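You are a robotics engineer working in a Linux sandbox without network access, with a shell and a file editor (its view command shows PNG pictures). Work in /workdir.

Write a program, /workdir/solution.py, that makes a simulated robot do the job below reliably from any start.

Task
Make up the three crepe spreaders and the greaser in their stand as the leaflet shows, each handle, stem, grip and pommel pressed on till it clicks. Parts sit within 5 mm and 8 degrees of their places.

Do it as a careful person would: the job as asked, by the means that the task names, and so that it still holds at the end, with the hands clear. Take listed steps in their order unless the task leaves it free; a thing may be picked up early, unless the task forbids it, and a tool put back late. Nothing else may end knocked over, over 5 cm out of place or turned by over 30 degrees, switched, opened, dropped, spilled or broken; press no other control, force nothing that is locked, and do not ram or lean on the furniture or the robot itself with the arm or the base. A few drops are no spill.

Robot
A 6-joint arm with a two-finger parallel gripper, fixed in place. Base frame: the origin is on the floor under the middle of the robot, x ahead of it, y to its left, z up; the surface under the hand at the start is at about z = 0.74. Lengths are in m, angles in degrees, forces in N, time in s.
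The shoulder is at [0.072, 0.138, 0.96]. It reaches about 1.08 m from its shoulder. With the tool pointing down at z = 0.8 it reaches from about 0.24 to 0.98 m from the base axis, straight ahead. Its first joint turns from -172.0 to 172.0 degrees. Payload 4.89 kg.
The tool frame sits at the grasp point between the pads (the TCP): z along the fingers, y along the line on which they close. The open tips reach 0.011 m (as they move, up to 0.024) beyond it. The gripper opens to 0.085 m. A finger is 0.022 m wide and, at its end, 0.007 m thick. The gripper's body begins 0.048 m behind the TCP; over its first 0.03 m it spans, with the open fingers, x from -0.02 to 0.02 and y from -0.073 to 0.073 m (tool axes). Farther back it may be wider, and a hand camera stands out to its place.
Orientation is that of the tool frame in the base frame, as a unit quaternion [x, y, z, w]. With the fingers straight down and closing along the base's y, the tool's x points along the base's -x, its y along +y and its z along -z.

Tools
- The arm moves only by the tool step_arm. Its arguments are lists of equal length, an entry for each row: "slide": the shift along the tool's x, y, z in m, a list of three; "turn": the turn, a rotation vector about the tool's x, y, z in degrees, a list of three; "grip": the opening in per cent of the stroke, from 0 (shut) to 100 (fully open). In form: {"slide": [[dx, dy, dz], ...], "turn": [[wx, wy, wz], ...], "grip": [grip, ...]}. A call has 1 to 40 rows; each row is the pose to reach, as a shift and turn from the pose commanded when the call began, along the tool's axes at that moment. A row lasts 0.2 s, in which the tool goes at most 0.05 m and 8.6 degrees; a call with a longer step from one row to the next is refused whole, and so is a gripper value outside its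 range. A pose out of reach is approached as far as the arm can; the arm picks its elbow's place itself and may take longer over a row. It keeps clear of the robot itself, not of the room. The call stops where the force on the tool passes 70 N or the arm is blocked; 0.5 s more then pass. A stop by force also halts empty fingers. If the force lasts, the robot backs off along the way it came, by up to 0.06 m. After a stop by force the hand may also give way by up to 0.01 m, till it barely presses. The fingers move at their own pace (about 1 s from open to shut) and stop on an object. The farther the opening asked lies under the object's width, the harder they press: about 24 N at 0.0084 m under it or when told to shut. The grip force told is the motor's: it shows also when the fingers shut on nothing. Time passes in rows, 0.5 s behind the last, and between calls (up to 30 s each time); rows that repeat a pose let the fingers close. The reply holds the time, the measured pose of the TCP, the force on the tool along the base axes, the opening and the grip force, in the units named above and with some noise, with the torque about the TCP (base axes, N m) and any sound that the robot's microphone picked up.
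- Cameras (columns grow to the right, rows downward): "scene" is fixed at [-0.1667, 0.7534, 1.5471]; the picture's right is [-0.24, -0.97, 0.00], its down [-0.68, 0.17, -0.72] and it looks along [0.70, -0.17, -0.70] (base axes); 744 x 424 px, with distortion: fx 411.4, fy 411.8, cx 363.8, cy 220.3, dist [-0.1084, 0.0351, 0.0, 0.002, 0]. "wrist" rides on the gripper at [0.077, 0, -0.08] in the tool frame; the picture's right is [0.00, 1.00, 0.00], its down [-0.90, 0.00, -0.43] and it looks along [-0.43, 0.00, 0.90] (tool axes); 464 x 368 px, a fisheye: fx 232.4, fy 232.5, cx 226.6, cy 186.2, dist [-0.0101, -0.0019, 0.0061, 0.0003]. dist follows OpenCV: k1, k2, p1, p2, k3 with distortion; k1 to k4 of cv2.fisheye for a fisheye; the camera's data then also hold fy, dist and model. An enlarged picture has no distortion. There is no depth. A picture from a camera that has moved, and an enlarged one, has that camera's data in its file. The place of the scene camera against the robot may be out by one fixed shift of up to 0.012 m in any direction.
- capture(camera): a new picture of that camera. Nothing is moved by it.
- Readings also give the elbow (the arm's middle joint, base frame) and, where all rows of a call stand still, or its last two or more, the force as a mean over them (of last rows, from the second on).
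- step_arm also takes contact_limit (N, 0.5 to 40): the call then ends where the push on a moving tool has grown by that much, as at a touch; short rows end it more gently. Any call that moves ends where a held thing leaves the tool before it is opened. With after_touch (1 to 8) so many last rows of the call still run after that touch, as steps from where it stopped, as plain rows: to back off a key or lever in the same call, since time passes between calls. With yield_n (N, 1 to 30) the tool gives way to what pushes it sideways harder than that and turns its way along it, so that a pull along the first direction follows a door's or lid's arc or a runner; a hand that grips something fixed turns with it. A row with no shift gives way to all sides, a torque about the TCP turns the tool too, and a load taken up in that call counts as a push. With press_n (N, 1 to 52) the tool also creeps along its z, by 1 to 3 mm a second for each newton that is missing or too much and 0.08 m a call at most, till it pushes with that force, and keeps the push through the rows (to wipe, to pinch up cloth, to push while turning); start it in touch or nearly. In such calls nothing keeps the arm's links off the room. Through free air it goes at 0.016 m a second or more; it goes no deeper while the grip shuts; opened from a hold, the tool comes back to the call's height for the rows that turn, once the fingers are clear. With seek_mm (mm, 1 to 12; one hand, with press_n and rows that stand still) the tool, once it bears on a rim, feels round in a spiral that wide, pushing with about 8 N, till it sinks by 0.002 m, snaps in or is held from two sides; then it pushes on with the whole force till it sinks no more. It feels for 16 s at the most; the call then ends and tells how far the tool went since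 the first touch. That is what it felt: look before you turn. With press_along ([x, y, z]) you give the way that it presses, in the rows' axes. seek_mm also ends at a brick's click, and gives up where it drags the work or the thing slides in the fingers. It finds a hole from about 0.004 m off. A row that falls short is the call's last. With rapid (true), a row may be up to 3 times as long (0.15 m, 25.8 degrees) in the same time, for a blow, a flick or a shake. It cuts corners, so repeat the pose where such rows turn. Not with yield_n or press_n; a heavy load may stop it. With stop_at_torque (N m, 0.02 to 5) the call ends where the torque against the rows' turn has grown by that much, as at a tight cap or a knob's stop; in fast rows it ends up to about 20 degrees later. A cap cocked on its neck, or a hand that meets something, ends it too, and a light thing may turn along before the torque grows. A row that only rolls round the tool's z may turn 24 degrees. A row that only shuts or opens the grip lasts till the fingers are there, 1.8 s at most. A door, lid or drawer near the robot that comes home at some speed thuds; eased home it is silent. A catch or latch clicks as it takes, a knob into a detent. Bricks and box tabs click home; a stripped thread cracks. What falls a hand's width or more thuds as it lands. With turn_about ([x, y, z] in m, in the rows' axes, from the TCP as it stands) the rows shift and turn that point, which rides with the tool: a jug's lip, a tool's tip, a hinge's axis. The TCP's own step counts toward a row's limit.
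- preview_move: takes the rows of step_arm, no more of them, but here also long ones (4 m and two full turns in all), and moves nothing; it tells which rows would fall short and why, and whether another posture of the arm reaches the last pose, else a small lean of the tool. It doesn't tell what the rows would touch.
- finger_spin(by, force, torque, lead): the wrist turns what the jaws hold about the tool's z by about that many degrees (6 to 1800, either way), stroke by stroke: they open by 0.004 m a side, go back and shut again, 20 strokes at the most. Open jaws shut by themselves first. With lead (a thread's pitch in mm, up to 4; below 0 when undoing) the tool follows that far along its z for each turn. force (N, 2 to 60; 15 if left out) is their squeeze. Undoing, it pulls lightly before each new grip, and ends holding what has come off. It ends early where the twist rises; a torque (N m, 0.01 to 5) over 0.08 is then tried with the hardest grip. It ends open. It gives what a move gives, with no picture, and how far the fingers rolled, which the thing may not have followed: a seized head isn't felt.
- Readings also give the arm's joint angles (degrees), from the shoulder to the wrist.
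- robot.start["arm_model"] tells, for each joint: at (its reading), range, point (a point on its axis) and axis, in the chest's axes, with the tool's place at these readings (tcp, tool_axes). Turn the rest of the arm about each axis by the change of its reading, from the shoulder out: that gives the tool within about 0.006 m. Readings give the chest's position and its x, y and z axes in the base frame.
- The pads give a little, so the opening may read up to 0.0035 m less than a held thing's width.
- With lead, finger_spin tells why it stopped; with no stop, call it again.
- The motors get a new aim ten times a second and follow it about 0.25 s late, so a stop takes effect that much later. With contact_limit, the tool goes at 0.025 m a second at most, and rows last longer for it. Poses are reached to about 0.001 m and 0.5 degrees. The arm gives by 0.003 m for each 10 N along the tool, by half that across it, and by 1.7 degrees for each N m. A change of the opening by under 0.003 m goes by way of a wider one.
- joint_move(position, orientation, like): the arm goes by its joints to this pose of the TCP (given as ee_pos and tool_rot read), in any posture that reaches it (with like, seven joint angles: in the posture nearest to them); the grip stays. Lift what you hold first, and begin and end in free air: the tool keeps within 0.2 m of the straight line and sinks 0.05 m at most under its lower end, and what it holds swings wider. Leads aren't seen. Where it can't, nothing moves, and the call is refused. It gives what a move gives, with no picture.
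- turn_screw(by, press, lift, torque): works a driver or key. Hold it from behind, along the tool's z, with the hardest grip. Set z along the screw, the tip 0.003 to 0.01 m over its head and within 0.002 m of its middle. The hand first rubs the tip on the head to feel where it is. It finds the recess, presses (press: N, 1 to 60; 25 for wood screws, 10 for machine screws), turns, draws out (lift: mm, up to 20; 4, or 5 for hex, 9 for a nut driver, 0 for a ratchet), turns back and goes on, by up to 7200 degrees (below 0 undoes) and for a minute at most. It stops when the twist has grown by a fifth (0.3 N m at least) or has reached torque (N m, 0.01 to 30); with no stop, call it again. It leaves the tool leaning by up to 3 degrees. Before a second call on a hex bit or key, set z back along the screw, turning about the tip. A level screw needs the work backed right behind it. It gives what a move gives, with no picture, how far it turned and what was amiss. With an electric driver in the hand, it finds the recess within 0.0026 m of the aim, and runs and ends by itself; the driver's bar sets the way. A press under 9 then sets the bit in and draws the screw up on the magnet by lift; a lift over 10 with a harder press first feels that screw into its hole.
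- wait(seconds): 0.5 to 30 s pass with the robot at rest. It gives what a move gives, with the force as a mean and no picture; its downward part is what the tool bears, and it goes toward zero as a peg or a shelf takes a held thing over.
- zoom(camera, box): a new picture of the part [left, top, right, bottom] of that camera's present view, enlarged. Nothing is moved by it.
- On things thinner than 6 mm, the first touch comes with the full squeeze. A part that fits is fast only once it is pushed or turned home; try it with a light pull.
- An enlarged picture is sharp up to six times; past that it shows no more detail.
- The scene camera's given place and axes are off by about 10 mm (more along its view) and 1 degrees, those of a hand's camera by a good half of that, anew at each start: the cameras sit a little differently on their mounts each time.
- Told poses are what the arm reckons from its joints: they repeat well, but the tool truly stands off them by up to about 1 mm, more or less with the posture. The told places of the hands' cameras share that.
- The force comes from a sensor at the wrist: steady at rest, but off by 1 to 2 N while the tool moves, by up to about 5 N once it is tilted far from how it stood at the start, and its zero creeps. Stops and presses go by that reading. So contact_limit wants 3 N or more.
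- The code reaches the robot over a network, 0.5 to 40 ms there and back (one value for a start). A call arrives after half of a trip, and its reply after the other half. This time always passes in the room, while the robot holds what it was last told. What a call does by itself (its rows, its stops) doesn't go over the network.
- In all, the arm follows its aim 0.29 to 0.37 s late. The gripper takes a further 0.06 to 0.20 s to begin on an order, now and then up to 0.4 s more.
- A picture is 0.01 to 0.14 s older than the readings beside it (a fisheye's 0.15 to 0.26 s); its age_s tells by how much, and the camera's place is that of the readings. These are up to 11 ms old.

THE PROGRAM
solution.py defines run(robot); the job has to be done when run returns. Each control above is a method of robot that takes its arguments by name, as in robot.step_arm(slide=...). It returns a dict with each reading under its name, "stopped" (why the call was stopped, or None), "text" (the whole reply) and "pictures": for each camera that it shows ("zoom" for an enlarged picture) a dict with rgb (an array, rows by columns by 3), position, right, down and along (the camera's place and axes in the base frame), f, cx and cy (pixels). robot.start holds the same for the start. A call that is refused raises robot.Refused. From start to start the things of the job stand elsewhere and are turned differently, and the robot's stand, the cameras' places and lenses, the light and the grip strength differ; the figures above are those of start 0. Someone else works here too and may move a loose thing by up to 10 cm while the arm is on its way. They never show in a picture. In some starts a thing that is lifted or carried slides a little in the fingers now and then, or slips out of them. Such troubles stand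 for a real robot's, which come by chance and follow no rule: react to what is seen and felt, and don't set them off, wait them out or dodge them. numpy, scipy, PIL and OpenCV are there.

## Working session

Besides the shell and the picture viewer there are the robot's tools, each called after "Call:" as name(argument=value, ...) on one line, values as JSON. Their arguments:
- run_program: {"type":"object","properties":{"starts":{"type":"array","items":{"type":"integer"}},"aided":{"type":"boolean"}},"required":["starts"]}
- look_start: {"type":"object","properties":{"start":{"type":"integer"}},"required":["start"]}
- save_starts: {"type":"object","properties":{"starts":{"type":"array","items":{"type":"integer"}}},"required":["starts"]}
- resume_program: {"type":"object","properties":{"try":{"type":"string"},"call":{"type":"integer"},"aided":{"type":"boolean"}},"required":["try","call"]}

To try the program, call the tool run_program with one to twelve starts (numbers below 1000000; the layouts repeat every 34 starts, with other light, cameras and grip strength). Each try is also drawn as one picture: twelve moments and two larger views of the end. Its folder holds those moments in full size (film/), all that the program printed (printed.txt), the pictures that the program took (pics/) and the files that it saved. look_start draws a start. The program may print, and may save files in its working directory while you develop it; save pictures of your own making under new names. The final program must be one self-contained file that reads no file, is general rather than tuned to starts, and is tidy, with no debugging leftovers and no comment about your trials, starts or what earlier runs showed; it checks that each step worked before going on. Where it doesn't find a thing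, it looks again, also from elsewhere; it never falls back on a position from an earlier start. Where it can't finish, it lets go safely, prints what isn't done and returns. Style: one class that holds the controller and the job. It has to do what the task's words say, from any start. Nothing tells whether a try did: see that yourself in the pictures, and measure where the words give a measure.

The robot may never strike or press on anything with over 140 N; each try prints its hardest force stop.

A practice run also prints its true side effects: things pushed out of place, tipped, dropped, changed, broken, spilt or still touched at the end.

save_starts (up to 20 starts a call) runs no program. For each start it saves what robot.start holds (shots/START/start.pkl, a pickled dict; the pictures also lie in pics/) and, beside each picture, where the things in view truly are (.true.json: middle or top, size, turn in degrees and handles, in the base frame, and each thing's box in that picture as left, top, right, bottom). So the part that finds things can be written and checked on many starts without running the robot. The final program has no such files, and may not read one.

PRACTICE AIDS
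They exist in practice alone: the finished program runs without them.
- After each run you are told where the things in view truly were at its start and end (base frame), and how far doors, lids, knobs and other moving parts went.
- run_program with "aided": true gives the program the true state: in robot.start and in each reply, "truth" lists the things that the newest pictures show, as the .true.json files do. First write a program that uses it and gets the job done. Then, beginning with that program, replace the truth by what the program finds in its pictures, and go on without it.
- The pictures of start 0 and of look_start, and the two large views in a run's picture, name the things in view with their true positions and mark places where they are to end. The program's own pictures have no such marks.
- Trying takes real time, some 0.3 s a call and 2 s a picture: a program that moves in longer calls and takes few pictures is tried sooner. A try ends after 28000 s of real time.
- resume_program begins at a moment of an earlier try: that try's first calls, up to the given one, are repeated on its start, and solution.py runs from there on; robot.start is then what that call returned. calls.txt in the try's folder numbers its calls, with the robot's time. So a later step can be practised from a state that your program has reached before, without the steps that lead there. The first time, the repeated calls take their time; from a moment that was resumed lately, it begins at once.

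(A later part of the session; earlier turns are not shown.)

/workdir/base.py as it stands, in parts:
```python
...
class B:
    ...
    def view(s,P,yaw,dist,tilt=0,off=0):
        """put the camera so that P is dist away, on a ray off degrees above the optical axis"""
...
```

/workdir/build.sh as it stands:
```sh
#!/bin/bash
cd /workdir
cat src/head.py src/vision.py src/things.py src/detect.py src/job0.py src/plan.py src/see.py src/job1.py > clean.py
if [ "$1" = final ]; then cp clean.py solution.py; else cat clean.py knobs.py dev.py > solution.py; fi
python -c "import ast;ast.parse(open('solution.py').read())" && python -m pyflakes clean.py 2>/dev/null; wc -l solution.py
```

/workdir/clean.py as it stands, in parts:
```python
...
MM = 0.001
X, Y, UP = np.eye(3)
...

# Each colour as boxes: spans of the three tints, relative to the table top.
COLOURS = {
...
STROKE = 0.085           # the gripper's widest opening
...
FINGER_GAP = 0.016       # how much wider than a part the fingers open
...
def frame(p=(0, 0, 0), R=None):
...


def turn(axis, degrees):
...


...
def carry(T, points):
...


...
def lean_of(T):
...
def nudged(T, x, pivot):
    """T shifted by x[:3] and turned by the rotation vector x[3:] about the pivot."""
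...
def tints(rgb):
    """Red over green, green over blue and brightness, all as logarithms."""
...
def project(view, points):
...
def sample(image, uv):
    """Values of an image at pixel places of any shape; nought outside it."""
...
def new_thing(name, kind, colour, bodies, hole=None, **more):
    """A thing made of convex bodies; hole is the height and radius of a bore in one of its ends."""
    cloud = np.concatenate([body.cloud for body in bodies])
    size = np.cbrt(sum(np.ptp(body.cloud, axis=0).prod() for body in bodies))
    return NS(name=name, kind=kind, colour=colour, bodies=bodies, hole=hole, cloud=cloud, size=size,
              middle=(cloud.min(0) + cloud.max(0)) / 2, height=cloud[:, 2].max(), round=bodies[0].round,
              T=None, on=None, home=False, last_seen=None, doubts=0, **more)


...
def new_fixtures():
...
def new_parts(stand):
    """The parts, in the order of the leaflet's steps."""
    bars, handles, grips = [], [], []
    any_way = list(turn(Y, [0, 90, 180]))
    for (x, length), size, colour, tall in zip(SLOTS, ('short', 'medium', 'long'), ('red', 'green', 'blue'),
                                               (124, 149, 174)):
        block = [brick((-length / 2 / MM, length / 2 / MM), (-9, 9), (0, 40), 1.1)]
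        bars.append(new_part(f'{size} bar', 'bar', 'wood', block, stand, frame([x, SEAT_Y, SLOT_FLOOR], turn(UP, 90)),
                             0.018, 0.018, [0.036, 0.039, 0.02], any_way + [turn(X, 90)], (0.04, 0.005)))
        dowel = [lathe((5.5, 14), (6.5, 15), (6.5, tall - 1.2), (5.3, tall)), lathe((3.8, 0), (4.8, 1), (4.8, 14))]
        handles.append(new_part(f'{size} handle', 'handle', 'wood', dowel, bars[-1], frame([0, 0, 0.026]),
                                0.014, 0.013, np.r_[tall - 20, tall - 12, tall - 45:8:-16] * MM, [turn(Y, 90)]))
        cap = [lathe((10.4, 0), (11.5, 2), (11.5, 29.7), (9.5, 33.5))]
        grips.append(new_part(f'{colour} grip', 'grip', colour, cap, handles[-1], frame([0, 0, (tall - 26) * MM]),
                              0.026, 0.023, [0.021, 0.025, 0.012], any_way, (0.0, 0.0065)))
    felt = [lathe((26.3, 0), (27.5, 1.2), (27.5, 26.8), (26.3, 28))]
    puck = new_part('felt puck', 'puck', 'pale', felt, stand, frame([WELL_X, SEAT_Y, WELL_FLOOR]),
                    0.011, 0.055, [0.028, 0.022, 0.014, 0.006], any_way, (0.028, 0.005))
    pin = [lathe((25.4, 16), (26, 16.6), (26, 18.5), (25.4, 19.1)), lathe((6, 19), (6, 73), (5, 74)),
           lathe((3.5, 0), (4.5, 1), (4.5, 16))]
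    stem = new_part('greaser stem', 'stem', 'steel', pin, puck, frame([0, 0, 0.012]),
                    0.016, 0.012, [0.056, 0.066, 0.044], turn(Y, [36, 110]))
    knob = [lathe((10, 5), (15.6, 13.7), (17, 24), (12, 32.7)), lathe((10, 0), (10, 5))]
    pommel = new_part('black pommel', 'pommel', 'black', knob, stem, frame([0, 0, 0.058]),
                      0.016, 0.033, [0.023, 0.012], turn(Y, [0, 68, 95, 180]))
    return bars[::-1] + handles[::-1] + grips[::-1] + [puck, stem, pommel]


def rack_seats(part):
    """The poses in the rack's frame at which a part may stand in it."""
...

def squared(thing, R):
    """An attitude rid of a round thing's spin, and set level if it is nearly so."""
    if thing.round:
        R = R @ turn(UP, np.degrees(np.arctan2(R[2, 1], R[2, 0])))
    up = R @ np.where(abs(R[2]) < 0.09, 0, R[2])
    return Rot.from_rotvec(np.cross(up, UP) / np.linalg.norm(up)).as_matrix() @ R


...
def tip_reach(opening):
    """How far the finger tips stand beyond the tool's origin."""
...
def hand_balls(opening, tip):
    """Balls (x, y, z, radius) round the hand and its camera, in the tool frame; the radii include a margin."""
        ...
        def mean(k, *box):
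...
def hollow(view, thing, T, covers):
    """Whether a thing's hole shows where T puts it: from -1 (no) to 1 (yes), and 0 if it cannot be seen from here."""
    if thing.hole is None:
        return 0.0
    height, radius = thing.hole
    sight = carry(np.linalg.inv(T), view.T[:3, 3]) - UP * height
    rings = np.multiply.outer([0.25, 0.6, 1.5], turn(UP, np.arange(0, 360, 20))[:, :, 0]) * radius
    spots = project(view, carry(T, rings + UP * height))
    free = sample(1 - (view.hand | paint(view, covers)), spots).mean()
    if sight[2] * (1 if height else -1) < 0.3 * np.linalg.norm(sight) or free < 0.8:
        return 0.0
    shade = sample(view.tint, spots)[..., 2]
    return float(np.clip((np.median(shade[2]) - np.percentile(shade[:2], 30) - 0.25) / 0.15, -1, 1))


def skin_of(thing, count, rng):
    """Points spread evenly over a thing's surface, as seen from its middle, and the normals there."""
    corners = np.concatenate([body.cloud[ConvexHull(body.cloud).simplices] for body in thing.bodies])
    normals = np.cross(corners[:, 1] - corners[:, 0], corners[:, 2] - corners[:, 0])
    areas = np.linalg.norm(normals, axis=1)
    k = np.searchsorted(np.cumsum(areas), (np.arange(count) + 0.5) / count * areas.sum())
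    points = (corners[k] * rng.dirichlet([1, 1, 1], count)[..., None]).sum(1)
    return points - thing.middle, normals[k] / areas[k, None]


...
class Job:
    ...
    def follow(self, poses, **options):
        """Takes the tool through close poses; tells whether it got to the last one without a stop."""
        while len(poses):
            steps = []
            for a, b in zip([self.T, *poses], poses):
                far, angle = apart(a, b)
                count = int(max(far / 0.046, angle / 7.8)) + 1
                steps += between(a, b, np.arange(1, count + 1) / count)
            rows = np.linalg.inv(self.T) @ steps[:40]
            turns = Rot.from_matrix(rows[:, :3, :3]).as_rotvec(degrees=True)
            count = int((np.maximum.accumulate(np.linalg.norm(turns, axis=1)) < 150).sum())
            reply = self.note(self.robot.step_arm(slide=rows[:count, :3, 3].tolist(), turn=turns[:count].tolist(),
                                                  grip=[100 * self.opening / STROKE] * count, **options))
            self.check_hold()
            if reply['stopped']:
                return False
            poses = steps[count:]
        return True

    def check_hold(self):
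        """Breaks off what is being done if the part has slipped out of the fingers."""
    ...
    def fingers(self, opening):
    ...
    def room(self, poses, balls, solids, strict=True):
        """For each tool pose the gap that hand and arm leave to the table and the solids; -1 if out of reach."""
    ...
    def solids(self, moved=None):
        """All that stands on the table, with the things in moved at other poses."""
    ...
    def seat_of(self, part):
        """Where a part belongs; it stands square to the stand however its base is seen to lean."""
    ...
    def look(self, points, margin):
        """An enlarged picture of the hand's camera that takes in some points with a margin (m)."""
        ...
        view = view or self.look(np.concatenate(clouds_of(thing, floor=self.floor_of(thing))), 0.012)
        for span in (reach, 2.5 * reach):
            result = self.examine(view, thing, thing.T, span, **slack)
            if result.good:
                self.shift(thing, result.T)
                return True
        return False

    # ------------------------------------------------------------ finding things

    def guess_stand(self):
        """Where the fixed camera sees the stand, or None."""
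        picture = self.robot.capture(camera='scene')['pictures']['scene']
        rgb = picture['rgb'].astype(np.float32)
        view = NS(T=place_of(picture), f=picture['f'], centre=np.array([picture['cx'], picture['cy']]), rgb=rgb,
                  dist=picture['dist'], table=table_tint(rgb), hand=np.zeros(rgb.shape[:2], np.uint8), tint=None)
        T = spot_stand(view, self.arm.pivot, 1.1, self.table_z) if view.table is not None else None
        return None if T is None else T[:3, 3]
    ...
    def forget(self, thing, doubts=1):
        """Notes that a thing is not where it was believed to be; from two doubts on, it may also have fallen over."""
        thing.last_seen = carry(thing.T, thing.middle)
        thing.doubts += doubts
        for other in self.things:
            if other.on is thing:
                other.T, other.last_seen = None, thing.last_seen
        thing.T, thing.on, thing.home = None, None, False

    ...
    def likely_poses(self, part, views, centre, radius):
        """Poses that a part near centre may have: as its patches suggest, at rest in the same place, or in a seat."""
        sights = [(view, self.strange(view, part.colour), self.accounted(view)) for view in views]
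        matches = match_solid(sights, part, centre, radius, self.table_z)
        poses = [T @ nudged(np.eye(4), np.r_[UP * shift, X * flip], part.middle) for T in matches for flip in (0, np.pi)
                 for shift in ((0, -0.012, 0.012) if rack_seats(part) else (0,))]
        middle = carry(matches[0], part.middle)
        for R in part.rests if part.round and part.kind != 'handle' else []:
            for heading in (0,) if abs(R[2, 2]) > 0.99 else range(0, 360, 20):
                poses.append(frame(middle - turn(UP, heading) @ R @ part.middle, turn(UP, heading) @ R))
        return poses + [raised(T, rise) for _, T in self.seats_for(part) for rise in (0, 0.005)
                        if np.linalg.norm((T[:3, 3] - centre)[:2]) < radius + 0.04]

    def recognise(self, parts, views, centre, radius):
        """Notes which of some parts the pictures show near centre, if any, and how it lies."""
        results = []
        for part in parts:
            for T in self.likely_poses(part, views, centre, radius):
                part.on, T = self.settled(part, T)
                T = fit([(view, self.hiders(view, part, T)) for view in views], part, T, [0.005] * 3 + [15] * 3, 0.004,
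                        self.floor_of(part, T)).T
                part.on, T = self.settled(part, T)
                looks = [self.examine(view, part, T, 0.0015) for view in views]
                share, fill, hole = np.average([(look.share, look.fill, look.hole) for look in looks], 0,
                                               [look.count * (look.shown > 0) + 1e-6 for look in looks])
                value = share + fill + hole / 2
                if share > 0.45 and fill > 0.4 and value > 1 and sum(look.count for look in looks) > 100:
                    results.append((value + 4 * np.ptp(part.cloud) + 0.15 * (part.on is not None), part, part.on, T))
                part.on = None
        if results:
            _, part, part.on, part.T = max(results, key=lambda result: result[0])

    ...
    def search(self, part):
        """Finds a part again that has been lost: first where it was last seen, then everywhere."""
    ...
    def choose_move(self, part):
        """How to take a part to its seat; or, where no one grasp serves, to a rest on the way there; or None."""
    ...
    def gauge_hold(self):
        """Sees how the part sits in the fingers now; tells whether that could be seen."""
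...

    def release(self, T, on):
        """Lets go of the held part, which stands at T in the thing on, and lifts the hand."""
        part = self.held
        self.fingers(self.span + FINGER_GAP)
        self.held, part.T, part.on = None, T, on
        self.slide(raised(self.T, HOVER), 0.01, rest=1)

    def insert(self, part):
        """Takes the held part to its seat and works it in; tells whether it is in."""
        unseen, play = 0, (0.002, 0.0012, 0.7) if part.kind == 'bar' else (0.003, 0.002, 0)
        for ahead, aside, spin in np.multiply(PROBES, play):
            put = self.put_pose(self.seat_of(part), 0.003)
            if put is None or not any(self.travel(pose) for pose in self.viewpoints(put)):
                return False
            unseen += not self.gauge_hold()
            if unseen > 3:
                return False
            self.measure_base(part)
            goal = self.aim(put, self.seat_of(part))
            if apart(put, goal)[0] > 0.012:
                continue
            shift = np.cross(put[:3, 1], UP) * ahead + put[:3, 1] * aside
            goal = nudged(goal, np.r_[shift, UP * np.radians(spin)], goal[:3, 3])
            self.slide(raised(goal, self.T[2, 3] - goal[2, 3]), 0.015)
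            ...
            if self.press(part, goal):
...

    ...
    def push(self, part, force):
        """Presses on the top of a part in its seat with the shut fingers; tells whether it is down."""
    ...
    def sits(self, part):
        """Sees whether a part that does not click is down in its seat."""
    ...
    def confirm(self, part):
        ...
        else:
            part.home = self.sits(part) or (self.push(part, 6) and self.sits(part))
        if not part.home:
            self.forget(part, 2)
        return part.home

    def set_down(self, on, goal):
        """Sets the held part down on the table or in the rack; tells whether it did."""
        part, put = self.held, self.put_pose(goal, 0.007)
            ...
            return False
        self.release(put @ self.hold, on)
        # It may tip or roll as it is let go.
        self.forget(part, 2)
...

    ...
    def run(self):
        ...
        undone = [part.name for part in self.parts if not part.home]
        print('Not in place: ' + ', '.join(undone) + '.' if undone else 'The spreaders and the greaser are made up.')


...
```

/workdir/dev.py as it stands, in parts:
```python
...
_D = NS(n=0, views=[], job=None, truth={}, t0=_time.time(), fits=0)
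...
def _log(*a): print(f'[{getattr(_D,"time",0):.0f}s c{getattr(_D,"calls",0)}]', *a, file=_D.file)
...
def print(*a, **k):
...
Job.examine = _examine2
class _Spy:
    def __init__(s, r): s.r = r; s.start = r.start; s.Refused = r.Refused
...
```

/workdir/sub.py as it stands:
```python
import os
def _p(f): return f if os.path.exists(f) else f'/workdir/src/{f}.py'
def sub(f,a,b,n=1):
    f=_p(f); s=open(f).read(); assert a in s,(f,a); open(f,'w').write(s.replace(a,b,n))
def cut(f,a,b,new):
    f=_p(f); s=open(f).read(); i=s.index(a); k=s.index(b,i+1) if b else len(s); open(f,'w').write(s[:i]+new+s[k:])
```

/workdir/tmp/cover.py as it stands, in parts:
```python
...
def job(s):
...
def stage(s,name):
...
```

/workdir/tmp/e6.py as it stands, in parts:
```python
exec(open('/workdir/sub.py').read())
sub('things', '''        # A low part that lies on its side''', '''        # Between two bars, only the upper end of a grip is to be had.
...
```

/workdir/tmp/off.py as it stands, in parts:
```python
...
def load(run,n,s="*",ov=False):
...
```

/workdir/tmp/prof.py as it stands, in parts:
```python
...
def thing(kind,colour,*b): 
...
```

View /workdir/tmp/m.png

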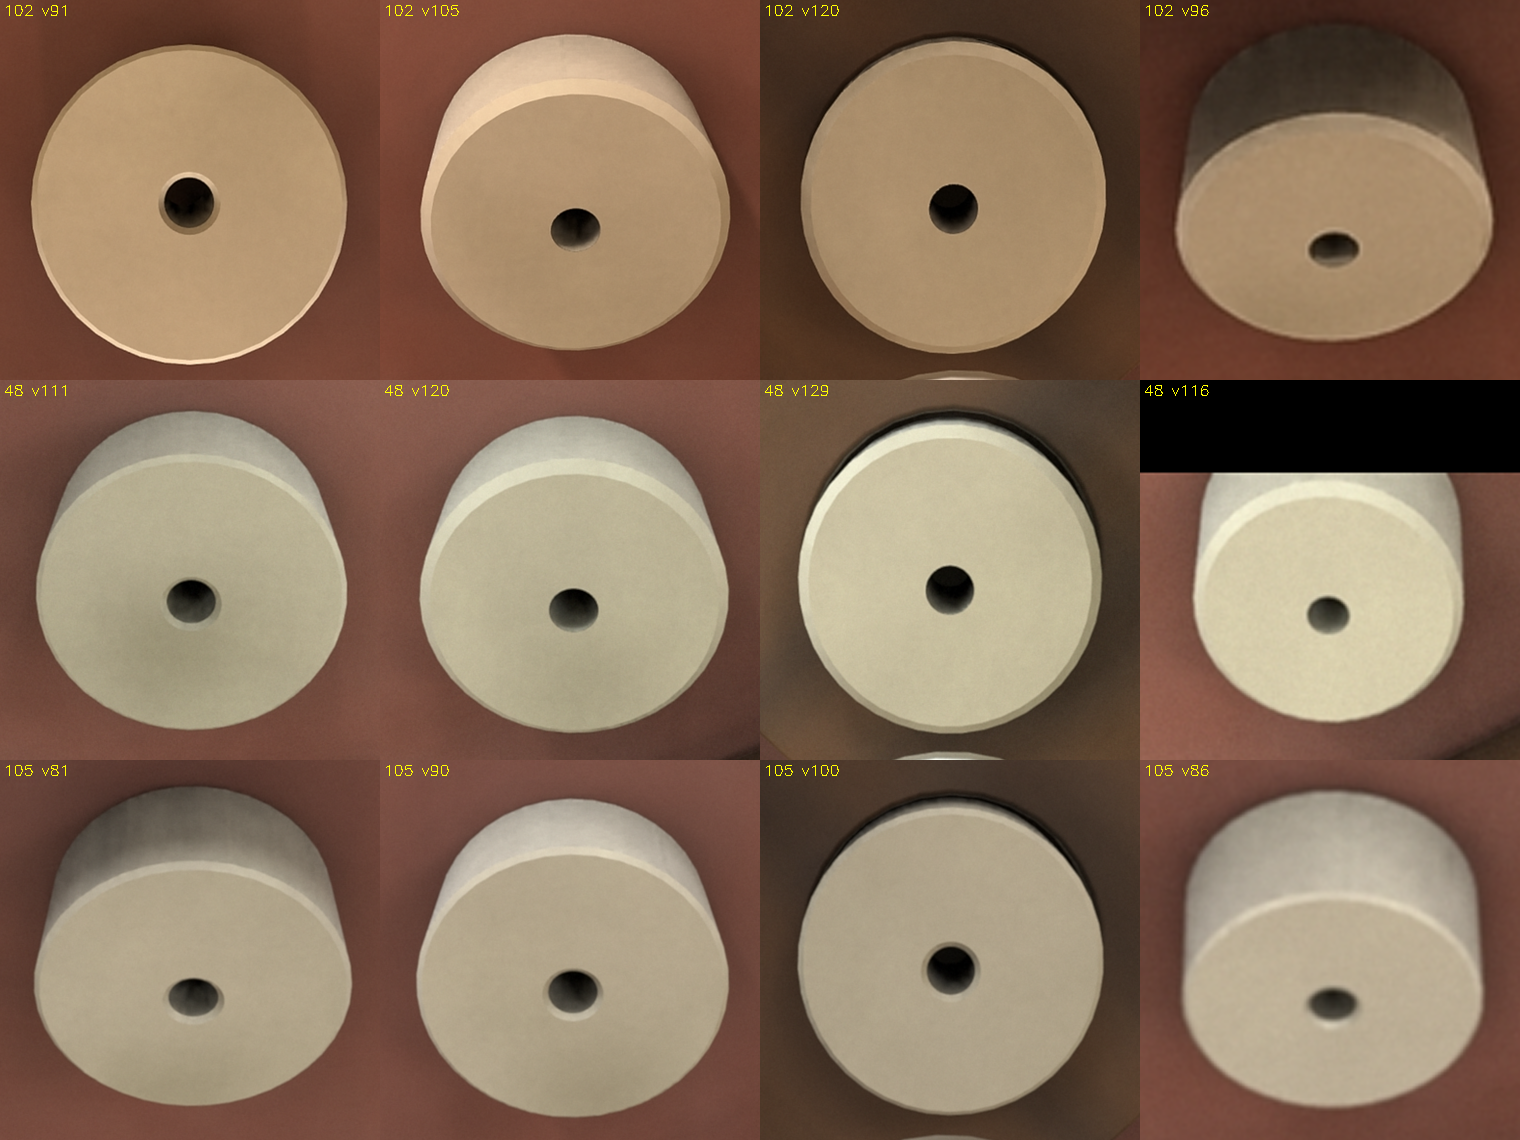

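```bash
cd /workdir && cat > tmp/face.py <<'EOF'
exec(open('/workdir/tmp/off.py').read())
import re
def face_radius(view, puck, T):
    radii = np.arange(0.022, 0.029, 0.0001)
    rings = np.multiply.outer(radii, turn(UP, np.arange(0, 360, 2))[:, :, 0])
    spots = project(view, carry(T, rings + UP * puck.height * (T[2, 2] > 0)))
    shade = tints(sample(view.rgb, spots))[..., 2].reshape(len(radii), -1, 5).mean(2)
    slope = abs(gaussian_filter1d(shade, 2.5, axis=0, order=1))
    peaks = (slope[1:-1] > np.maximum(slope[:-2], slope[2:])) & (slope[1:-1] > THR)
    free = (sample(1 - view.hand, spots).min(0).reshape(-1, 5).min(1) > 0) & peaks.any(0)
    edge = radii[1:-1][peaks.argmax(0)].reshape(2, -1)
    both = free.reshape(2, -1).all(0)
    return (np.percentile(edge.mean(0)[both], 35) if both.sum() > 3 else np.nan), both.sum()
out=[]
try: data=pickle.load(open('/tmp/faces.pk','rb'))
except Exception:
    data=[]
    for d in sorted(glob.glob('/workdir/runs/01[4-9]_*')+glob.glob('/workdir/runs/02*')):
        run,s=int(d[-11:].split('_')[0][-3:]) if False else int(d.split('/')[-1][:3]),d.split('start')[1]
        lines=open(d+'/log.txt').read().split('\n'); dropped=False
        for k,l in enumerate(lines):
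            dropped|='SAY The felt puck slipped' in l
            m=re.search(r'v(\d+) fit felt puck ([\d.]+)/(\d+) \[(.*?)\] y\S+ l([\d.]+)',l)
            if m and float(m[2])>0.55 and float(m[5])<5:
                nxt=[x for x in lines[k+1:k+8] if re.search(r'\] (pick|confirm|gauge_hold|measure_base|survey|press|sticks) ',x)]
                kind=nxt[0].split('] ')[1].split()[0] if nxt else ''
                if kind in ('pick','confirm'):
                    try: j,v=load(run,int(m[1]),s)
                    except Exception: continue
                    if v.f<700 and False: continue
                    v.rgb=v.rgb.astype(np.uint8)
                    data.append((run,s,int(m[1]),kind,dropped and (run,s) in ((18,'48'),(21,'102')),v,frame(np.array(m[4].split(),float)*MM)))
    pickle.dump(data,open('/tmp/faces.pk','wb'))
puck=[p for p in new_parts(new_fixtures()[0]) if p.kind=='puck'][0]
for THR in (0.003,0.005,0.008):
    res=[]
    for run,s,n,kind,flip,v,T in data:
        v.rgb=v.rgb.astype(np.float32); r,c=face_radius(v,puck,T); v.rgb=v.rgb.astype(np.uint8); res.append((round(float(r)*1e3,2),int(c),run,s,n,kind,flip))
    print(THR,'flipped',[r[:2] for r in res if r[-1]])
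    for kind in ('pick','confirm'):
        up=sorted(r[:5] for r in res if not r[-1] and r[5]==kind and r[0]==r[0]); print('  ',kind,len(up),'nan',sum(r[0]!=r[0] for r in res if r[5]==kind),up[:4],np.percentile([u[0] for u in up],[10,50,100]))
EOF
python tmp/face.py
```

```text
0.003 flipped [(25.65, 18), (25.55, 18), (25.7, 18), (25.65, 18), (25.6, 18)]
   pick 66 nan 0 [(26.35, 18, 20, '81', 110), (26.4, 11, 20, '81', 109), (26.4, 18, 18, '68', 108), (26.4, 18, 21, '103', 174)] [26.55 26.6  26.7 ]
   confirm 38 nan 0 [(26.29, 18, 17, '44', 114), (26.35, 18, 19, '71', 94), (26.4, 18, 16, '43', 88), (26.5, 18, 14, '19', 102)] [26.5  26.55 26.69]
0.005 flipped [(25.65, 18), (25.55, 18), (25.75, 18), (25.65, 18), (25.6, 18)]
   pick 66 nan 0 [(26.35, 18, 20, '81', 110), (26.4, 11, 20, '81', 109), (26.4, 18, 18, '68', 108), (26.45, 18, 21, '102', 91)] [26.55 26.6  26.75]
   confirm 38 nan 0 [(26.35, 18, 17, '44', 114), (26.4, 18, 16, '43', 88), (26.5, 18, 14, '19', 102), (26.5, 18, 15, '44', 119)] [26.5  26.55 27.2 ]
0.008 flipped [(25.93, 18), (25.83, 18), (25.85, 18), (25.65, 18), (25.9, 18)]
   pick 66 nan 0 [(26.35, 18, 20, '81', 110), (26.4, 11, 20, '81', 109), (26.4, 18, 18, '68', 108), (26.45, 18, 21, '102', 91)] [26.55 26.65 27.3 ]
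   confirm 38 nan 0 [(26.44, 18, 17, '44', 114), (26.5, 18, 14, '19', 102), (26.5, 18, 15, '44', 119), (26.5, 18, 16, '43', 88)] [26.5  26.55 27.2 ]
```

```bash
cd /workdir && grep -H "STUDY.* bar .*up \[.*-1\. *\]" runs/01[3-9]*/log.txt runs/02*/log.txt | cut -c1-140 | head; cat > tmp/gh.py <<'EOF'
import glob,re,numpy as np
pat=re.compile(r'v(\d+) fit (.*?) ([\d.]+)/(\d+) \[.*?\] y\S+ l[\d.]+ d\[(.*?)\] a([\d.]+) err\[(.*?)\]')
for d in sorted(glob.glob('/workdir/runs/01[6-9]_*')+glob.glob('/workdir/runs/02*')):
    fits=[]
    for l in open(d+'/log.txt'):
        m=pat.search(l)
        if m:
            if fits and fits[-1][0]!=m[1]: fits=[]
            fits.append((m[1],m[2],float(m[3]),int(m[4]),float(m[6]),np.linalg.norm(np.array(m[7].split(),float))))
        elif 'gauge_hold' in l and fits:
            best=None;bs=0
            for f in fits:
                if f[3]>30 and 1-f[2]<0.6*(1-bs): best,bs=f,f[2]
            if best and best is not fits[0] and bs>=0.65 and fits[0][2]>0.5 and (best[4]>3 or best[5]>3):
                print(d[-11:],best[0],best[1],'first',fits[0][2],f'err{fits[0][5]:.1f}','chosen',best[2],'a',best[4],f'err{best[5]:.1f}', 'WORSE' if best[5]>fits[0][5]+0.7 else '')
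            fits=[]
EOF
python tmp/gh.py
```

```text
016_start44 77 medium handle first 0.75 err8.3 chosen 1.0 a 2.8 err5.3 
016_start44 113 short handle first 0.59 err19.2 chosen 0.81 a 2.8 err6.2 
016_start44 118 short handle first 0.83 err1.8 chosen 0.91 a 1.5 err5.3 WORSE
016_start48 61 short handle first 1.0 err0.4 chosen 0.77 a 0.7 err13.3 WORSE
016_start50 85 long handle first 0.72 err0.9 chosen 0.86 a 0.1 err11.0 WORSE
016_start50 86 long handle first 0.8 err10.7 chosen 0.93 a 2.6 err8.2 
016_start50 89 long handle first 0.72 err19.0 chosen 0.92 a 0.1 err7.0 
016_start50 162 medium handle first 0.63 err8.6 chosen 0.78 a 2.7 err6.9 
017_start45 107 green grip first 0.75 err1.8 chosen 0.96 a 6.4 err1.7 
017_start53 75 long handle first 0.53 err0.5 chosen 0.84 a 3.3 err19.8 WORSE
017_start53 76 long handle first 0.63 err20.3 chosen 0.97 a 4.5 err24.8 WORSE
018_start50 84 long handle first 0.78 err17.2 chosen 1.0 a 2.5 err4.9 
018_start68 184 black pommel first 0.53 err0.8 chosen 0.9 a 11.5 err1.0 
020_start87 158 black pommel first 0.73 err1.3 chosen 0.91 a 0.9 err7.6 WORSE
21_start102 119 greaser stem first 0.81 err1.1 chosen 0.9 a 11.2 err4.1 WORSE
21_start102 122 greaser stem first 0.79 err3.9 chosen 0.95 a 11.9 err1.7 
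21_start102 131 greaser stem first 0.81 err0.7 chosen 0.9 a 10.9 err4.1 WORSE
21_start102 134 greaser stem first 0.75 err4.2 chosen 0.91 a 12.1 err1.4 
21_start102 156 greaser stem first 0.84 err0.3 chosen 0.91 a 11.5 err3.7 WORSE
21_start102 159 greaser stem first 0.74 err3.8 chosen 0.86 a 12.1 err1.2 
21_start102 162 greaser stem first 0.83 err1.2 chosen 0.92 a 12.7 err4.6 WORSE
21_start102 164 greaser stem first 0.75 err3.7 chosen 0.96 a 11.3 err1.3 
21_start102 167 greaser stem first 0.83 err0.7 chosen 0.9 a 11.1 err4.2 WORSE
21_start102 170 greaser stem first 0.75 err3.6 chosen 0.89 a 12.1 err0.8 
21_start102 173 greaser stem first 0.81 err1.1 chosen 0.89 a 11.5 err3.9 WORSE
21_start102 176 greaser stem first 0.79 err3.2 chosen 0.96 a 13.3 err1.0 
21_start103 208 black pommel first 0.57 err1.1 chosen 0.78 a 0.9 err4.0 WORSE
21_start108 104 medium handle first 0.72 err17.9 chosen 0.99 a 3.0 err3.6 
21_start108 131 green grip first 0.78 err2.4 chosen 0.87 a 3.7 err2.0 
021_start84 83 long handle first 0.51 err23.8 chosen 0.88 a 1.1 err6.0 
021_start84 85 long handle first 0.82 err5.8 chosen 0.93 a 0.7 err3.6 
```

```bash
cd /workdir && grep -h "STUDY.* bar " runs/01[3-9]*/log.txt runs/02*/log.txt | grep -o "up \[.*\] on" | awk '{gsub(/[][]/," "); z=$4; print (z>0.9?"upright":(z<-0.9?"flipped":"side"))}' | sort | uniq -c; cat > tmp/ed.py <<'EOF'
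exec(open('/workdir/sub.py').read())
sub('things','0.011, 0.055, [0.028, 0.022, 0.014, 0.006], any_way','0.011, 0.055, [0.028, 0.022, 0.014, 0.006, 0.0], any_way')
sub('things','last_seen=None, doubts=0','last_seen=None, last_axis=UP, doubts=0')
sub('things','''def squared(thing, R):''','''def upended(thing, T):
    """The pose T with a thing turned end over end in its place."""
    return T @ nudged(np.eye(4), np.r_[0, 0, 0, X * np.pi], thing.middle)


def squared(thing, R):''')
sub('detect','''    height, radius = thing.hole
    sight = carry''','''    height, radius = thing.hole
    # The puck's hole goes right through it.
    if thing.kind == 'puck' and T[:3, 2] @ (view.T[:3, 3] - T[:3, 3]) < 0:
        T = upended(thing, T)
    sight = carry''')
sub('detect','''def skin_of(''','''def face_radius(view, puck):
    """The radius of the flat face that a puck turns up, inside its bevel; None if it does not show well."""
    T = puck.T if puck.T[2, 2] > 0 else upended(puck, puck.T)
    sight = carry(np.linalg.inv(T), view.T[:3, 3]) - UP * puck.height
    radii = np.arange(0.022, 0.029, 0.0001)
    rings = np.multiply.outer(radii, turn(UP, np.arange(0, 360, 2))[:, :, 0]).reshape(len(radii), -1, 5, 3)
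    spots = project(view, carry(T, rings + UP * puck.height))
    slope = abs(gaussian_filter1d(tints(sample(view.rgb, spots))[..., 2].mean(2), 2.5, axis=0, order=1))
    peaks = slope[1:-1] > np.maximum(np.maximum(slope[:-2], slope[2:]), 0.003)
    seen = (sample(1 - view.hand, spots).all((0, 2)) & peaks.any(0)).reshape(2, -1).all(0)
    if seen.sum() < 6 or sight[2] < 0.7 * np.linalg.norm(sight):
        return None
    return np.percentile(radii[1:-1][peaks.argmax(0)].reshape(2, -1).mean(0)[seen], 35)


def skin_of(''')
sub('head','''# Each colour as boxes''','''# The puck's top has a narrower bevel than its underside: its flat face is wider than this radius, the other smaller.
PUCK_FACE = 0.026

# Each colour as boxes''')
sub('see','''        thing.last_seen = carry(thing.T, thing.middle)
''','''        thing.last_seen, thing.last_axis = carry(thing.T, thing.middle), thing.T[:3, 2]
''')
sub('see','''    # ------------------------------------------------------------ finding things
''','''    def turns_out_upended(self, part):
        """Sees whether the puck, whose two faces are much alike, lies the other way up than believed, and notes it."""
        if part.kind != 'puck' or abs(part.T[2, 2]) < 0.98:
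            return False
        radius = face_radius(self.look(carry(part.T, part.cloud), 0.012), part)
        if radius is None or (radius > PUCK_FACE) == (part.T[2, 2] > 0):
            return False
        part.T, part.on = upended(part, part.T), None
        return True

    # ------------------------------------------------------------ finding things
''')
sub('see','''        poses = [T @ nudged(np.eye(4), np.r_[UP * shift, X * flip], part.middle) for T in matches for flip in (0, np.pi)
                 for shift in ((0, -0.012, 0.012) if rack_seats(part) else (0,))]
''','''        poses = [T @ frame(UP * shift) for match in matches for T in (match, upended(part, match))
                 for shift in ((0, -0.012, 0.012) if rack_seats(part) else (0,))]
''')
sub('see','''                    results.append((value + 4 * np.ptp(part.cloud) + 0.15 * (part.on is not None), part, part.on, T))
''','''                    value += 4 * np.ptp(part.cloud) + 0.15 * (part.on is not None)
                    results.append((value + 0.1 * (part.kind == 'puck') * T[:3, 2] @ part.last_axis, part, part.on, T))
''')
sub('job1','''            return False
        pose = part.T @ np.linalg.inv(believed) @ plan.pick
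''','''            return False
        if self.turns_out_upended(part):
            return False
        pose = part.T @ np.linalg.inv(believed) @ plan.pick
''')
sub('job1','''            part.home = self.sits(part) or (self.push(part, 6) and self.sits(part))
        if not part.home:
            self.forget(part, 2)
        return part.home
''','''            part.home = self.sits(part) or (self.push(part, 6) and self.sits(part))
        if not part.home:
            self.forget(part, 2)
        elif self.turns_out_upended(part):
            part.home = False
        return part.home
''')
sub('job1','''    def release(self, T, on):
        """Lets go of the held part, which stands at T in the thing on, and lifts the hand."""
        part = self.held
        self.fingers(self.span + FINGER_GAP)
''','''    def release(self, T, on, wide=False):
        """Lets go of the held part, which stands at T in the thing on, and lifts the hand."""
        part = self.held
        self.fingers(self.span + FINGER_GAP)
        if wide:
            self.fingers(STROKE)
''')
sub('job1','''        self.gauge_hold()
        if on is not None:
            goal = np''','''        seen = self.gauge_hold()
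        if on is not None:
            goal = np''')
sub('job1','''        self.release(put @ self.hold, on)
''','''        # A part that does not show between the pads may be caught farther up in the hand.
        self.release(put @ self.hold, on, wide=on is None and not seen)
''')
sub('job1','''            if unseen > 3:
''','''            if unseen > 3 or (unseen and self.width > self.span + 0.002):
''')
sub('job1','''        print('Not in place: ' + ', '.join(undone) + '.' if undone else 'The spreaders and the greaser are made up.')
''','''        if undone:
            print(f'Not in place: {", ".join(undone)}.')
        elif self.clicks < sum(part.clicks for part in self.parts):
            print('All parts are pressed down in their places, but not every one was heard to click.')
        else:
            print('The spreaders and the greaser are made up.')
''')
EOF
python tmp/ed.py && ./build.sh && awk 'length>120' clean.py; cat > tmp/face2.py <<'EOF'
exec(open('/workdir/tmp/off.py').read())
data=pickle.load(open('/tmp/faces.pk','rb'))
puck=[p for p in new_parts(new_fixtures()[0]) if p.kind=='puck'][0]
res=[]
for run,s,n,kind,flip,v,T in data:
    v.rgb=v.rgb.astype(np.float32); puck.T=T; r=face_radius(v,puck); v.rgb=None; res.append((r and round(r*1e3,2),flip,kind))
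print('none',[r for r in res if r[0] is None]); print('flip',[r[0] for r in res if r[1]]); print(sorted(r[0] for r in res if not r[1] and r[0])[:8])
EOF
python tmp/face2.py
```

```text
     13 side
     48 upright
2049 solution.py
none [(None, False, 'pick'), (None, False, 'pick'), (None, True, 'pick')]
flip [np.float64(25.65), np.float64(25.55), None, np.float64(25.65), np.float64(25.6)]
[np.float64(26.29), np.float64(26.35), np.float64(26.35), np.float64(26.4), np.float64(26.4), np.float64(26.4), np.float64(26.4), np.float64(26.45)]
```

```bash
cd /workdir && cat > tmp/ed.py <<'EOF'
exec(open('/workdir/sub.py').read())
sub('job1','''        self.fingers(self.span + FINGER_GAP)
        if wide:
            self.fingers(STROKE)
''','''        self.fingers(self.span + FINGER_GAP)
        if wide:
            gap = self.room(self.T[None], hand_balls(STROKE, tip_reach(STROKE)), self.solids(), False)[0]
            self.fingers(np.clip(STROKE + 2 * gap, self.opening, STROKE))
''')
EOF
python tmp/ed.py && ./build.sh && cat > tmp/flip.py <<'EOF'
import sys; sys.argv=['x','felt puck','1','0']
exec(open('/workdir/tmp/cover.py').read())
for s in range(70,80):
  for where in ('well','table'):
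    j,part=stage(s,'felt puck'); t0=time.time()
    part.T=upended(part,j.seat_of(part) if where=='well' else job(s)[2]['felt puck'][0]); story=[]
    for step in range(5):
        plan,rest=j.choose_move(part)
        if plan is None: story.append('NONE'); break
        story.append(f'c{plan.cost:.0f} d{plan.daring} l{180-lean_of(plan.pick):.0f}->'+('seat' if rest is None else f'{lean_of(rest[1]):.0f}'))
        if rest is None: break
        part.T=rest[1]
    print(s,where,story,f'{time.time()-t0:.0f}s',flush=True)
EOF
timeout 570 python tmp/flip.py
```

```text
2050 solution.py
felt puck stand {}
70 well ['c20 d0.0 l67->90', 'c11 d0.0 l22->seat'] 2s
70 table ['c18 d0.0 l45->90', 'c11 d0.0 l22->seat'] 2s
71 well ['c20 d0.002 l52->90', 'c5 d0.0 l52->0', 'c0 d0.0 l0->seat'] 4s
71 table ['c17 d0.002 l45->90', 'c9 d0.0 l30->0', 'c0 d0.0 l0->seat'] 31s
72 well ['c20 d0.0 l67->90', 'c11 d0.0 l22->seat'] 2s
72 table ['c17 d0.0 l45->90', 'c11 d0.0 l22->seat'] 1s
73 well ['c19 d0.0 l67->90', 'c11 d0.0 l22->seat'] 1s
73 table ['c17 d0.0 l45->90', 'c11 d0.0 l23->seat'] 2s
74 well ['c19 d0.002 l53->90', 'c5 d0.0 l45->0', 'c0 d0.0 l0->seat'] 3s
74 table ['c18 d0.002 l45->90', 'c5 d0.0 l45->0', 'c0 d0.0 l0->seat'] 36s
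75 well ['c20 d0.0 l68->90', 'c11 d0.0 l22->seat'] 1s
75 table ['c18 d0.0 l45->90', 'c11 d0.0 l22->seat'] 2s
76 well ['c20 d0.002 l53->90', 'c5 d0.0 l45->0', 'c0 d0.0 l0->seat'] 3s
76 table ['c18 d0.002 l45->90', 'c5 d0.0 l52->0', 'c0 d0.0 l0->seat'] 41s
77 well ['c20 d0.0 l67->90', 'c11 d0.0 l22->seat'] 2s
77 table ['c16 d0.0 l52->90', 'c11 d0.0 l22->seat'] 4s
78 well ['c20 d0.0 l68->90', 'c11 d0.0 l23->seat'] 2s
78 table ['c17 d0.0 l45->90', 'c11 d0.0 l23->seat'] 2s
79 well ['c20 d0.002 l52->90', 'c5 d0.0 l52->0', 'c0 d0.0 l0->seat'] 4s
79 table ['c17 d0.002 l53->90', 'c5 d0.0 l45->0', 'c0 d0.0 l0->seat'] 41s
```

```bash
cd /workdir && grep -n "turns_out_upended\|wide" src/job1.py src/see.py | head -20 && cat > knobs.py <<'EOF'

PATIENCE, SEED, DROP_ROWS, SKIP = 900, 2, (3, 42), ()
DROPS = {}
FLIP = True
EOF
python - <<'EOF'
s=open('/workdir/dev.py').read()
if 'FLIP' not in s:
    s=s.replace("class _Spy:","""_upended = Job.turns_out_upended
def _upended2(self, part):
    if FLIP and part.kind == 'puck' and not getattr(_D, 'lied', 0):
        _D.lied = 1; part.T = upended(part, part.T); _log('DEV LIE puck upended'); return True
    r = _upended(self, part)
    if part.kind == 'puck': _log('UPENDED?', r, 'now up', part.T[2, :3])
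    return r
Job.turns_out_upended = _upended2
class _Spy:""")
    open('/workdir/dev.py','w').write(s)
EOF
./build.sh && rm -rf src_v22 && cp -r src src_v22
```

```text
src/job1.py:49:        if self.turns_out_upended(part):
src/job1.py:128:    def release(self, T, on, wide=False):
src/job1.py:132:        if wide:
src/job1.py:239:        elif self.turns_out_upended(part):
src/job1.py:260:        self.release(put @ self.hold, on, wide=on is None and not seen)
src/see.py:132:    def turns_out_upended(self, part):
src/see.py:286:        """Brings what is known of the things that stand on the table in line with a wide picture."""
2059 solution.py
```

Call:
run_program(starts=[109,110,111,112,113,114], aided=true)

```text
start 109: the program ran to its end; ended at 1139 s after 528 calls; force stops 0; side effects: none; picture: runs/022_start109/film.png
truly, at the start (base frame, m): spreader stand middle [0.559, 0.417, 0.756], turned -140.0 degrees; short spreader bar middle [0.333, 0.781, 0.76], turned -177.0 degrees; medium spreader bar middle [0.432, 0.653, 0.76], turned -117.0 degrees; long spreader bar middle [0.295, 0.55, 0.76], turned -77.0 degrees; felt puck middle [0.701, 0.207, 0.754], turned 68.0 degrees; short spreader handle middle [0.869, 0.229, 0.81], turned -53.0 degrees; red grip middle [0.672, 0.109, 0.757], turned 37.0 degrees; medium spreader handle middle [0.799, 0.322, 0.822], turned -53.0 degrees; green grip middle [0.876, 0.341, 0.757], turned -84.0 degrees; long spreader handle middle [0.834, 0.275, 0.835], turned -53.0 degrees; blue grip middle [0.804, 0.14, 0.757], turned -149.0 degrees; greaser stem middle [0.906, 0.18, 0.797], turned -53.0 degrees; black pommel middle [0.606, 0.152, 0.756], turned 81.0 degrees
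truly, at the end (base frame, m): spreader stand middle [0.559, 0.417, 0.756], turned -140.0 degrees; short spreader bar middle [0.648, 0.484, 0.774], turned 40.0 degrees; medium spreader bar middle [0.597, 0.441, 0.774], turned 40.0 degrees; long spreader bar middle [0.546, 0.397, 0.774], turned -140.0 degrees; felt puck middle [0.487, 0.35, 0.775], turned 124.0 degrees; short spreader handle middle [0.648, 0.484, 0.842], turned -25.0 degrees; red grip middle [0.648, 0.484, 0.895], turned 69.0 degrees; medium spreader handle middle [0.597, 0.441, 0.854], turned -44.0 degrees; green grip middle [0.597, 0.441, 0.92], turned -78.0 degrees; long spreader handle middle [0.546, 0.397, 0.867], turned -35.0 degrees; blue grip middle [0.546, 0.397, 0.945], turned -128.0 degrees; greaser stem middle [0.487, 0.35, 0.81], turned -55.0 degrees; black pommel middle [0.487, 0.35, 0.848], turned 76.0 degrees
The medium bar slipped out of the fingers.
The medium bar slipped out of the fingers.
The medium bar slipped out of the fingers.
The green grip slipped out of the fingers.
The greaser stem slipped out of the fingers.
The spreaders and the greaser are made up.
real 1515 cpu 67 views 185

start 110: the program ran to its end; ended at 671 s after 328 calls; force stops 0; side effects: none; picture: runs/022_start110/film.png
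truly, at the start (base frame, m): spreader stand middle [0.579, 0.393, 0.756], turned 49.0 degrees; short spreader bar middle [0.382, 0.483, 0.76], turned 107.0 degrees; medium spreader bar middle [0.268, 0.46, 0.76], turned -143.0 degrees; long spreader bar middle [0.336, 0.683, 0.76], turned -19.0 degrees; felt puck middle [0.658, 0.171, 0.754], turned 2.0 degrees; short spreader handle middle [0.817, 0.225, 0.81], turned -41.0 degrees; red grip middle [0.948, 0.358, 0.757], turned 52.0 degrees; medium spreader handle middle [0.73, 0.302, 0.822], turned -41.0 degrees; green grip middle [0.928, 0.271, 0.757], turned -127.0 degrees; long spreader handle middle [0.774, 0.263, 0.835], turned -41.0 degrees; blue grip middle [0.812, 0.384, 0.757], turned -129.0 degrees; greaser stem middle [0.864, 0.184, 0.797], turned -41.0 degrees; black pommel middle [0.816, 0.098, 0.756], turned -78.0 degrees
truly, at the end (base frame, m): spreader stand middle [0.579, 0.393, 0.756], turned 49.0 degrees; short spreader bar middle [0.5, 0.313, 0.774], turned 49.0 degrees; medium spreader bar middle [0.544, 0.363, 0.774], turned 49.0 degrees; long spreader bar middle [0.589, 0.413, 0.774], turned -131.0 degrees; felt puck middle [0.64, 0.47, 0.775], turned 1.0 degrees; short spreader handle middle [0.5, 0.313, 0.842], turned -32.0 degrees; red grip middle [0.5, 0.313, 0.895], turned 55.0 degrees; medium spreader handle middle [0.544, 0.363, 0.854], turned -24.0 degrees; green grip middle [0.544, 0.363, 0.92], turned -108.0 degrees; long spreader handle middle [0.589, 0.413, 0.867], turned -25.0 degrees; blue grip middle [0.59, 0.413, 0.945], turned -118.0 degrees; greaser stem middle [0.64, 0.47, 0.81], turned -41.0 degrees; black pommel middle [0.64, 0.47, 0.848], turned -74.0 degrees
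The spreaders and the greaser are made up.
real 966 cpu 76 views 109

start 111: the program ran to its end; ended at 679 s after 377 calls; force stops 0; side effects: none; picture: runs/022_start111/film.png
truly, at the start (base frame, m): spreader stand middle [0.39, 0.564, 0.756], turned -140.0 degrees; short spreader bar middle [0.191, 0.667, 0.76], turned -36.0 degrees; medium spreader bar middle [0.322, 0.72, 0.76], turned -47.0 degrees; long spreader bar middle [0.109, 0.734, 0.76], turned -75.0 degrees; felt puck middle [0.782, 0.501, 0.754], turned 35.0 degrees; short spreader handle middle [0.735, 0.317, 0.81], turned -46.0 degrees; red grip middle [0.648, 0.258, 0.757], turned 66.0 degrees; medium spreader handle middle [0.653, 0.4, 0.822], turned -46.0 degrees; green grip middle [0.349, 0.3, 0.757], turned 8.0 degrees; long spreader handle middle [0.694, 0.359, 0.835], turned -46.0 degrees; blue grip middle [0.559, 0.399, 0.757], turned -102.0 degrees; greaser stem middle [0.778, 0.273, 0.797], turned -46.0 degrees; black pommel middle [0.468, 0.339, 0.756], turned 83.0 degrees
truly, at the end (base frame, m): spreader stand middle [0.39, 0.564, 0.756], turned -140.0 degrees; short spreader bar middle [0.479, 0.633, 0.774], turned 41.0 degrees; medium spreader bar middle [0.428, 0.589, 0.774], turned 40.0 degrees; long spreader bar middle [0.376, 0.546, 0.774], turned 40.0 degrees; felt puck middle [0.32, 0.496, 0.775], turned 92.0 degrees; short spreader handle middle [0.479, 0.633, 0.842], turned -12.0 degrees; red grip middle [0.479, 0.633, 0.895], turned 98.0 degrees; medium spreader handle middle [0.428, 0.589, 0.854], turned -20.0 degrees; green grip middle [0.428, 0.589, 0.92], turned 26.0 degrees; long spreader handle middle [0.376, 0.546, 0.867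], turned -20.0 degrees; blue grip middle [0.376, 0.546, 0.945], turned -84.0 degrees; greaser stem middle [0.32, 0.496, 0.81], turned 25.0 degrees; black pommel middle [0.32, 0.496, 0.848], turned 146.0 degrees
The spreaders and the greaser are made up.
real 965 cpu 31 views 121

start 112: the program ran to its end; ended at 953 s after 444 calls; force stops 0; side effects: none; picture: runs/022_start112/film.png
truly, at the start (base frame, m): spreader stand middle [0.513, 0.502, 0.756], turned -46.0 degrees; short spreader bar middle [0.37, 0.342, 0.76], turned -134.0 degrees; medium spreader bar middle [0.209, 0.562, 0.76], turned -89.0 degrees; long spreader bar middle [0.133, 0.761, 0.76], turned -58.0 degrees; felt puck middle [0.505, 0.227, 0.754], turned -152.0 degrees; short spreader handle middle [0.717, 0.256, 0.81], turned -55.0 degrees; red grip middle [0.611, 0.18, 0.757], turned 55.0 degrees; medium spreader handle middle [0.65, 0.352, 0.822], turned -55.0 degrees; green grip middle [0.716, 0.132, 0.757], turned 68.0 degrees; long spreader handle middle [0.684, 0.304, 0.835], turned -55.0 degrees; blue grip middle [0.783, 0.481, 0.757], turned 94.0 degrees; greaser stem middle [0.752, 0.206, 0.797], turned -55.0 degrees; black pommel middle [0.421, 0.177, 0.756], turned -8.0 degrees
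truly, at the end (base frame, m): spreader stand middle [0.513, 0.502, 0.756], turned -46.0 degrees; short spreader bar middle [0.439, 0.587, 0.774], turned -46.0 degrees; medium spreader bar middle [0.486, 0.539, 0.774], turned -46.0 degrees; long spreader bar middle [0.532, 0.49, 0.774], turned -46.0 degrees; felt puck middle [0.586, 0.436, 0.775], turned -159.0 degrees; short spreader handle middle [0.439, 0.587, 0.842], turned -54.0 degrees; red grip middle [0.439, 0.587, 0.895], turned 136.0 degrees; medium spreader handle middle [0.486, 0.539, 0.854], turned -68.0 degrees; green grip middle [0.486, 0.539, 0.92], turned 45.0 degrees; long spreader handle middle [0.532, 0.49, 0.867], turned -32.0 degrees; blue grip middle [0.533, 0.49, 0.945], turned 108.0 degrees; greaser stem middle [0.586, 0.436, 0.81], turned -61.0 degrees; black pommel middle [0.586, 0.436, 0.848], turned -16.0 degrees
The spreaders and the greaser are made up.
real 1363 cpu 133 views 153

start 113: the program ran to its end; ended at 665 s after 329 calls; force stops 0; side effects: none; picture: runs/022_start113/film.png
truly, at the start (base frame, m): spreader stand middle [0.543, 0.437, 0.756], turned 40.0 degrees; short spreader bar middle [0.282, 0.53, 0.76], turned -52.0 degrees; medium spreader bar middle [0.257, 0.616, 0.76], turned -26.0 degrees; long spreader bar middle [0.294, 0.782, 0.76], turned -33.0 degrees; felt puck middle [0.79, 0.047, 0.754], turned -40.0 degrees; short spreader handle middle [0.827, 0.189, 0.81], turned -46.0 degrees; red grip middle [0.56, 0.227, 0.757], turned -45.0 degrees; medium spreader handle middle [0.747, 0.272, 0.822], turned -46.0 degrees; green grip middle [0.902, 0.411, 0.757], turned 157.0 degrees; long spreader handle middle [0.787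, 0.231, 0.835], turned -46.0 degrees; blue grip middle [0.699, 0.161, 0.757], turned -159.0 degrees; greaser stem middle [0.87, 0.144, 0.797], turned -46.0 degrees; black pommel middle [0.615, 0.13, 0.756], turned 159.0 degrees
truly, at the end (base frame, m): spreader stand middle [0.543, 0.437, 0.756], turned 40.0 degrees; short spreader bar middle [0.454, 0.369, 0.774], turned -140.0 degrees; medium spreader bar middle [0.505, 0.413, 0.774], turned -140.0 degrees; long spreader bar middle [0.556, 0.456, 0.774], turned -140.0 degrees; felt puck middle [0.614, 0.504, 0.775], turned -31.0 degrees; short spreader handle middle [0.454, 0.369, 0.842], turned -26.0 degrees; red grip middle [0.454, 0.369, 0.895], turned -28.0 degrees; medium spreader handle middle [0.505, 0.413, 0.854], turned -28.0 degrees; green grip middle [0.505, 0.413, 0.92], turned 175.0 degrees; long spreader handle middle [0.556, 0.456, 0.867], turned -19.0 degrees; blue grip middle [0.556, 0.456, 0.945], turned -127.0 degrees; greaser stem middle [0.614, 0.504, 0.81], turned -50.0 degrees; black pommel middle [0.614, 0.504, 0.848], turned 155.0 degrees
The spreaders and the greaser are made up.
real 950 cpu 71 views 112

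start 114: the program ran to its end; ended at 965 s after 439 calls; force stops 0; side effects: none; picture: runs/022_start114/film.png
truly, at the start (base frame, m): spreader stand middle [0.514, 0.433, 0.756], turned 36.0 degrees; short spreader bar middle [0.404, 0.57, 0.76], turned 152.0 degrees; medium spreader bar middle [0.198, 0.693, 0.76], turned 142.0 degrees; long spreader bar middle [0.351, 0.654, 0.76], turned 116.0 degrees; felt puck middle [0.63, 0.276, 0.754], turned 127.0 degrees; short spreader handle middle [0.868, 0.319, 0.81], turned -46.0 degrees; red grip middle [0.711, 0.251, 0.757], turned 25.0 degrees; medium spreader handle middle [0.787, 0.402, 0.822], turned -46.0 degrees; green grip middle [0.556, 0.225, 0.757], turned -125.0 degrees; long spreader handle middle [0.828, 0.361, 0.835], turned -46.0 degrees; blue grip middle [0.856, 0.096, 0.757], turned -140.0 degrees; greaser stem middle [0.911, 0.274, 0.797], turned -46.0 degrees; black pommel middle [0.808, 0.203, 0.756], turned 179.0 degrees
truly, at the end (base frame, m): spreader stand middle [0.514, 0.433, 0.756], turned 36.0 degrees; short spreader bar middle [0.42, 0.371, 0.774], turned 36.0 degrees; medium spreader bar middle [0.474, 0.411, 0.774], turned 36.0 degrees; long spreader bar middle [0.528, 0.45, 0.774], turned 36.0 degrees; felt puck middle [0.591, 0.496, 0.775], turned -174.0 degrees; short spreader handle middle [0.42, 0.371, 0.842], turned -31.0 degrees; red grip middle [0.42, 0.372, 0.895], turned 46.0 degrees; medium spreader handle middle [0.474, 0.411, 0.854], turned -40.0 degrees; green grip middle [0.474, 0.411, 0.92], turned -58.0 degrees; long spreader handle middle [0.528, 0.45, 0.867], turned -31.0 degrees; blue grip middle [0.529, 0.45, 0.945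], turned -111.0 degrees; greaser stem middle [0.591, 0.496, 0.81], turned -59.0 degrees; black pommel middle [0.591, 0.496, 0.848], turned 163.0 degrees
The spreaders and the greaser are made up.
real 1326 cpu 141 views 150
```

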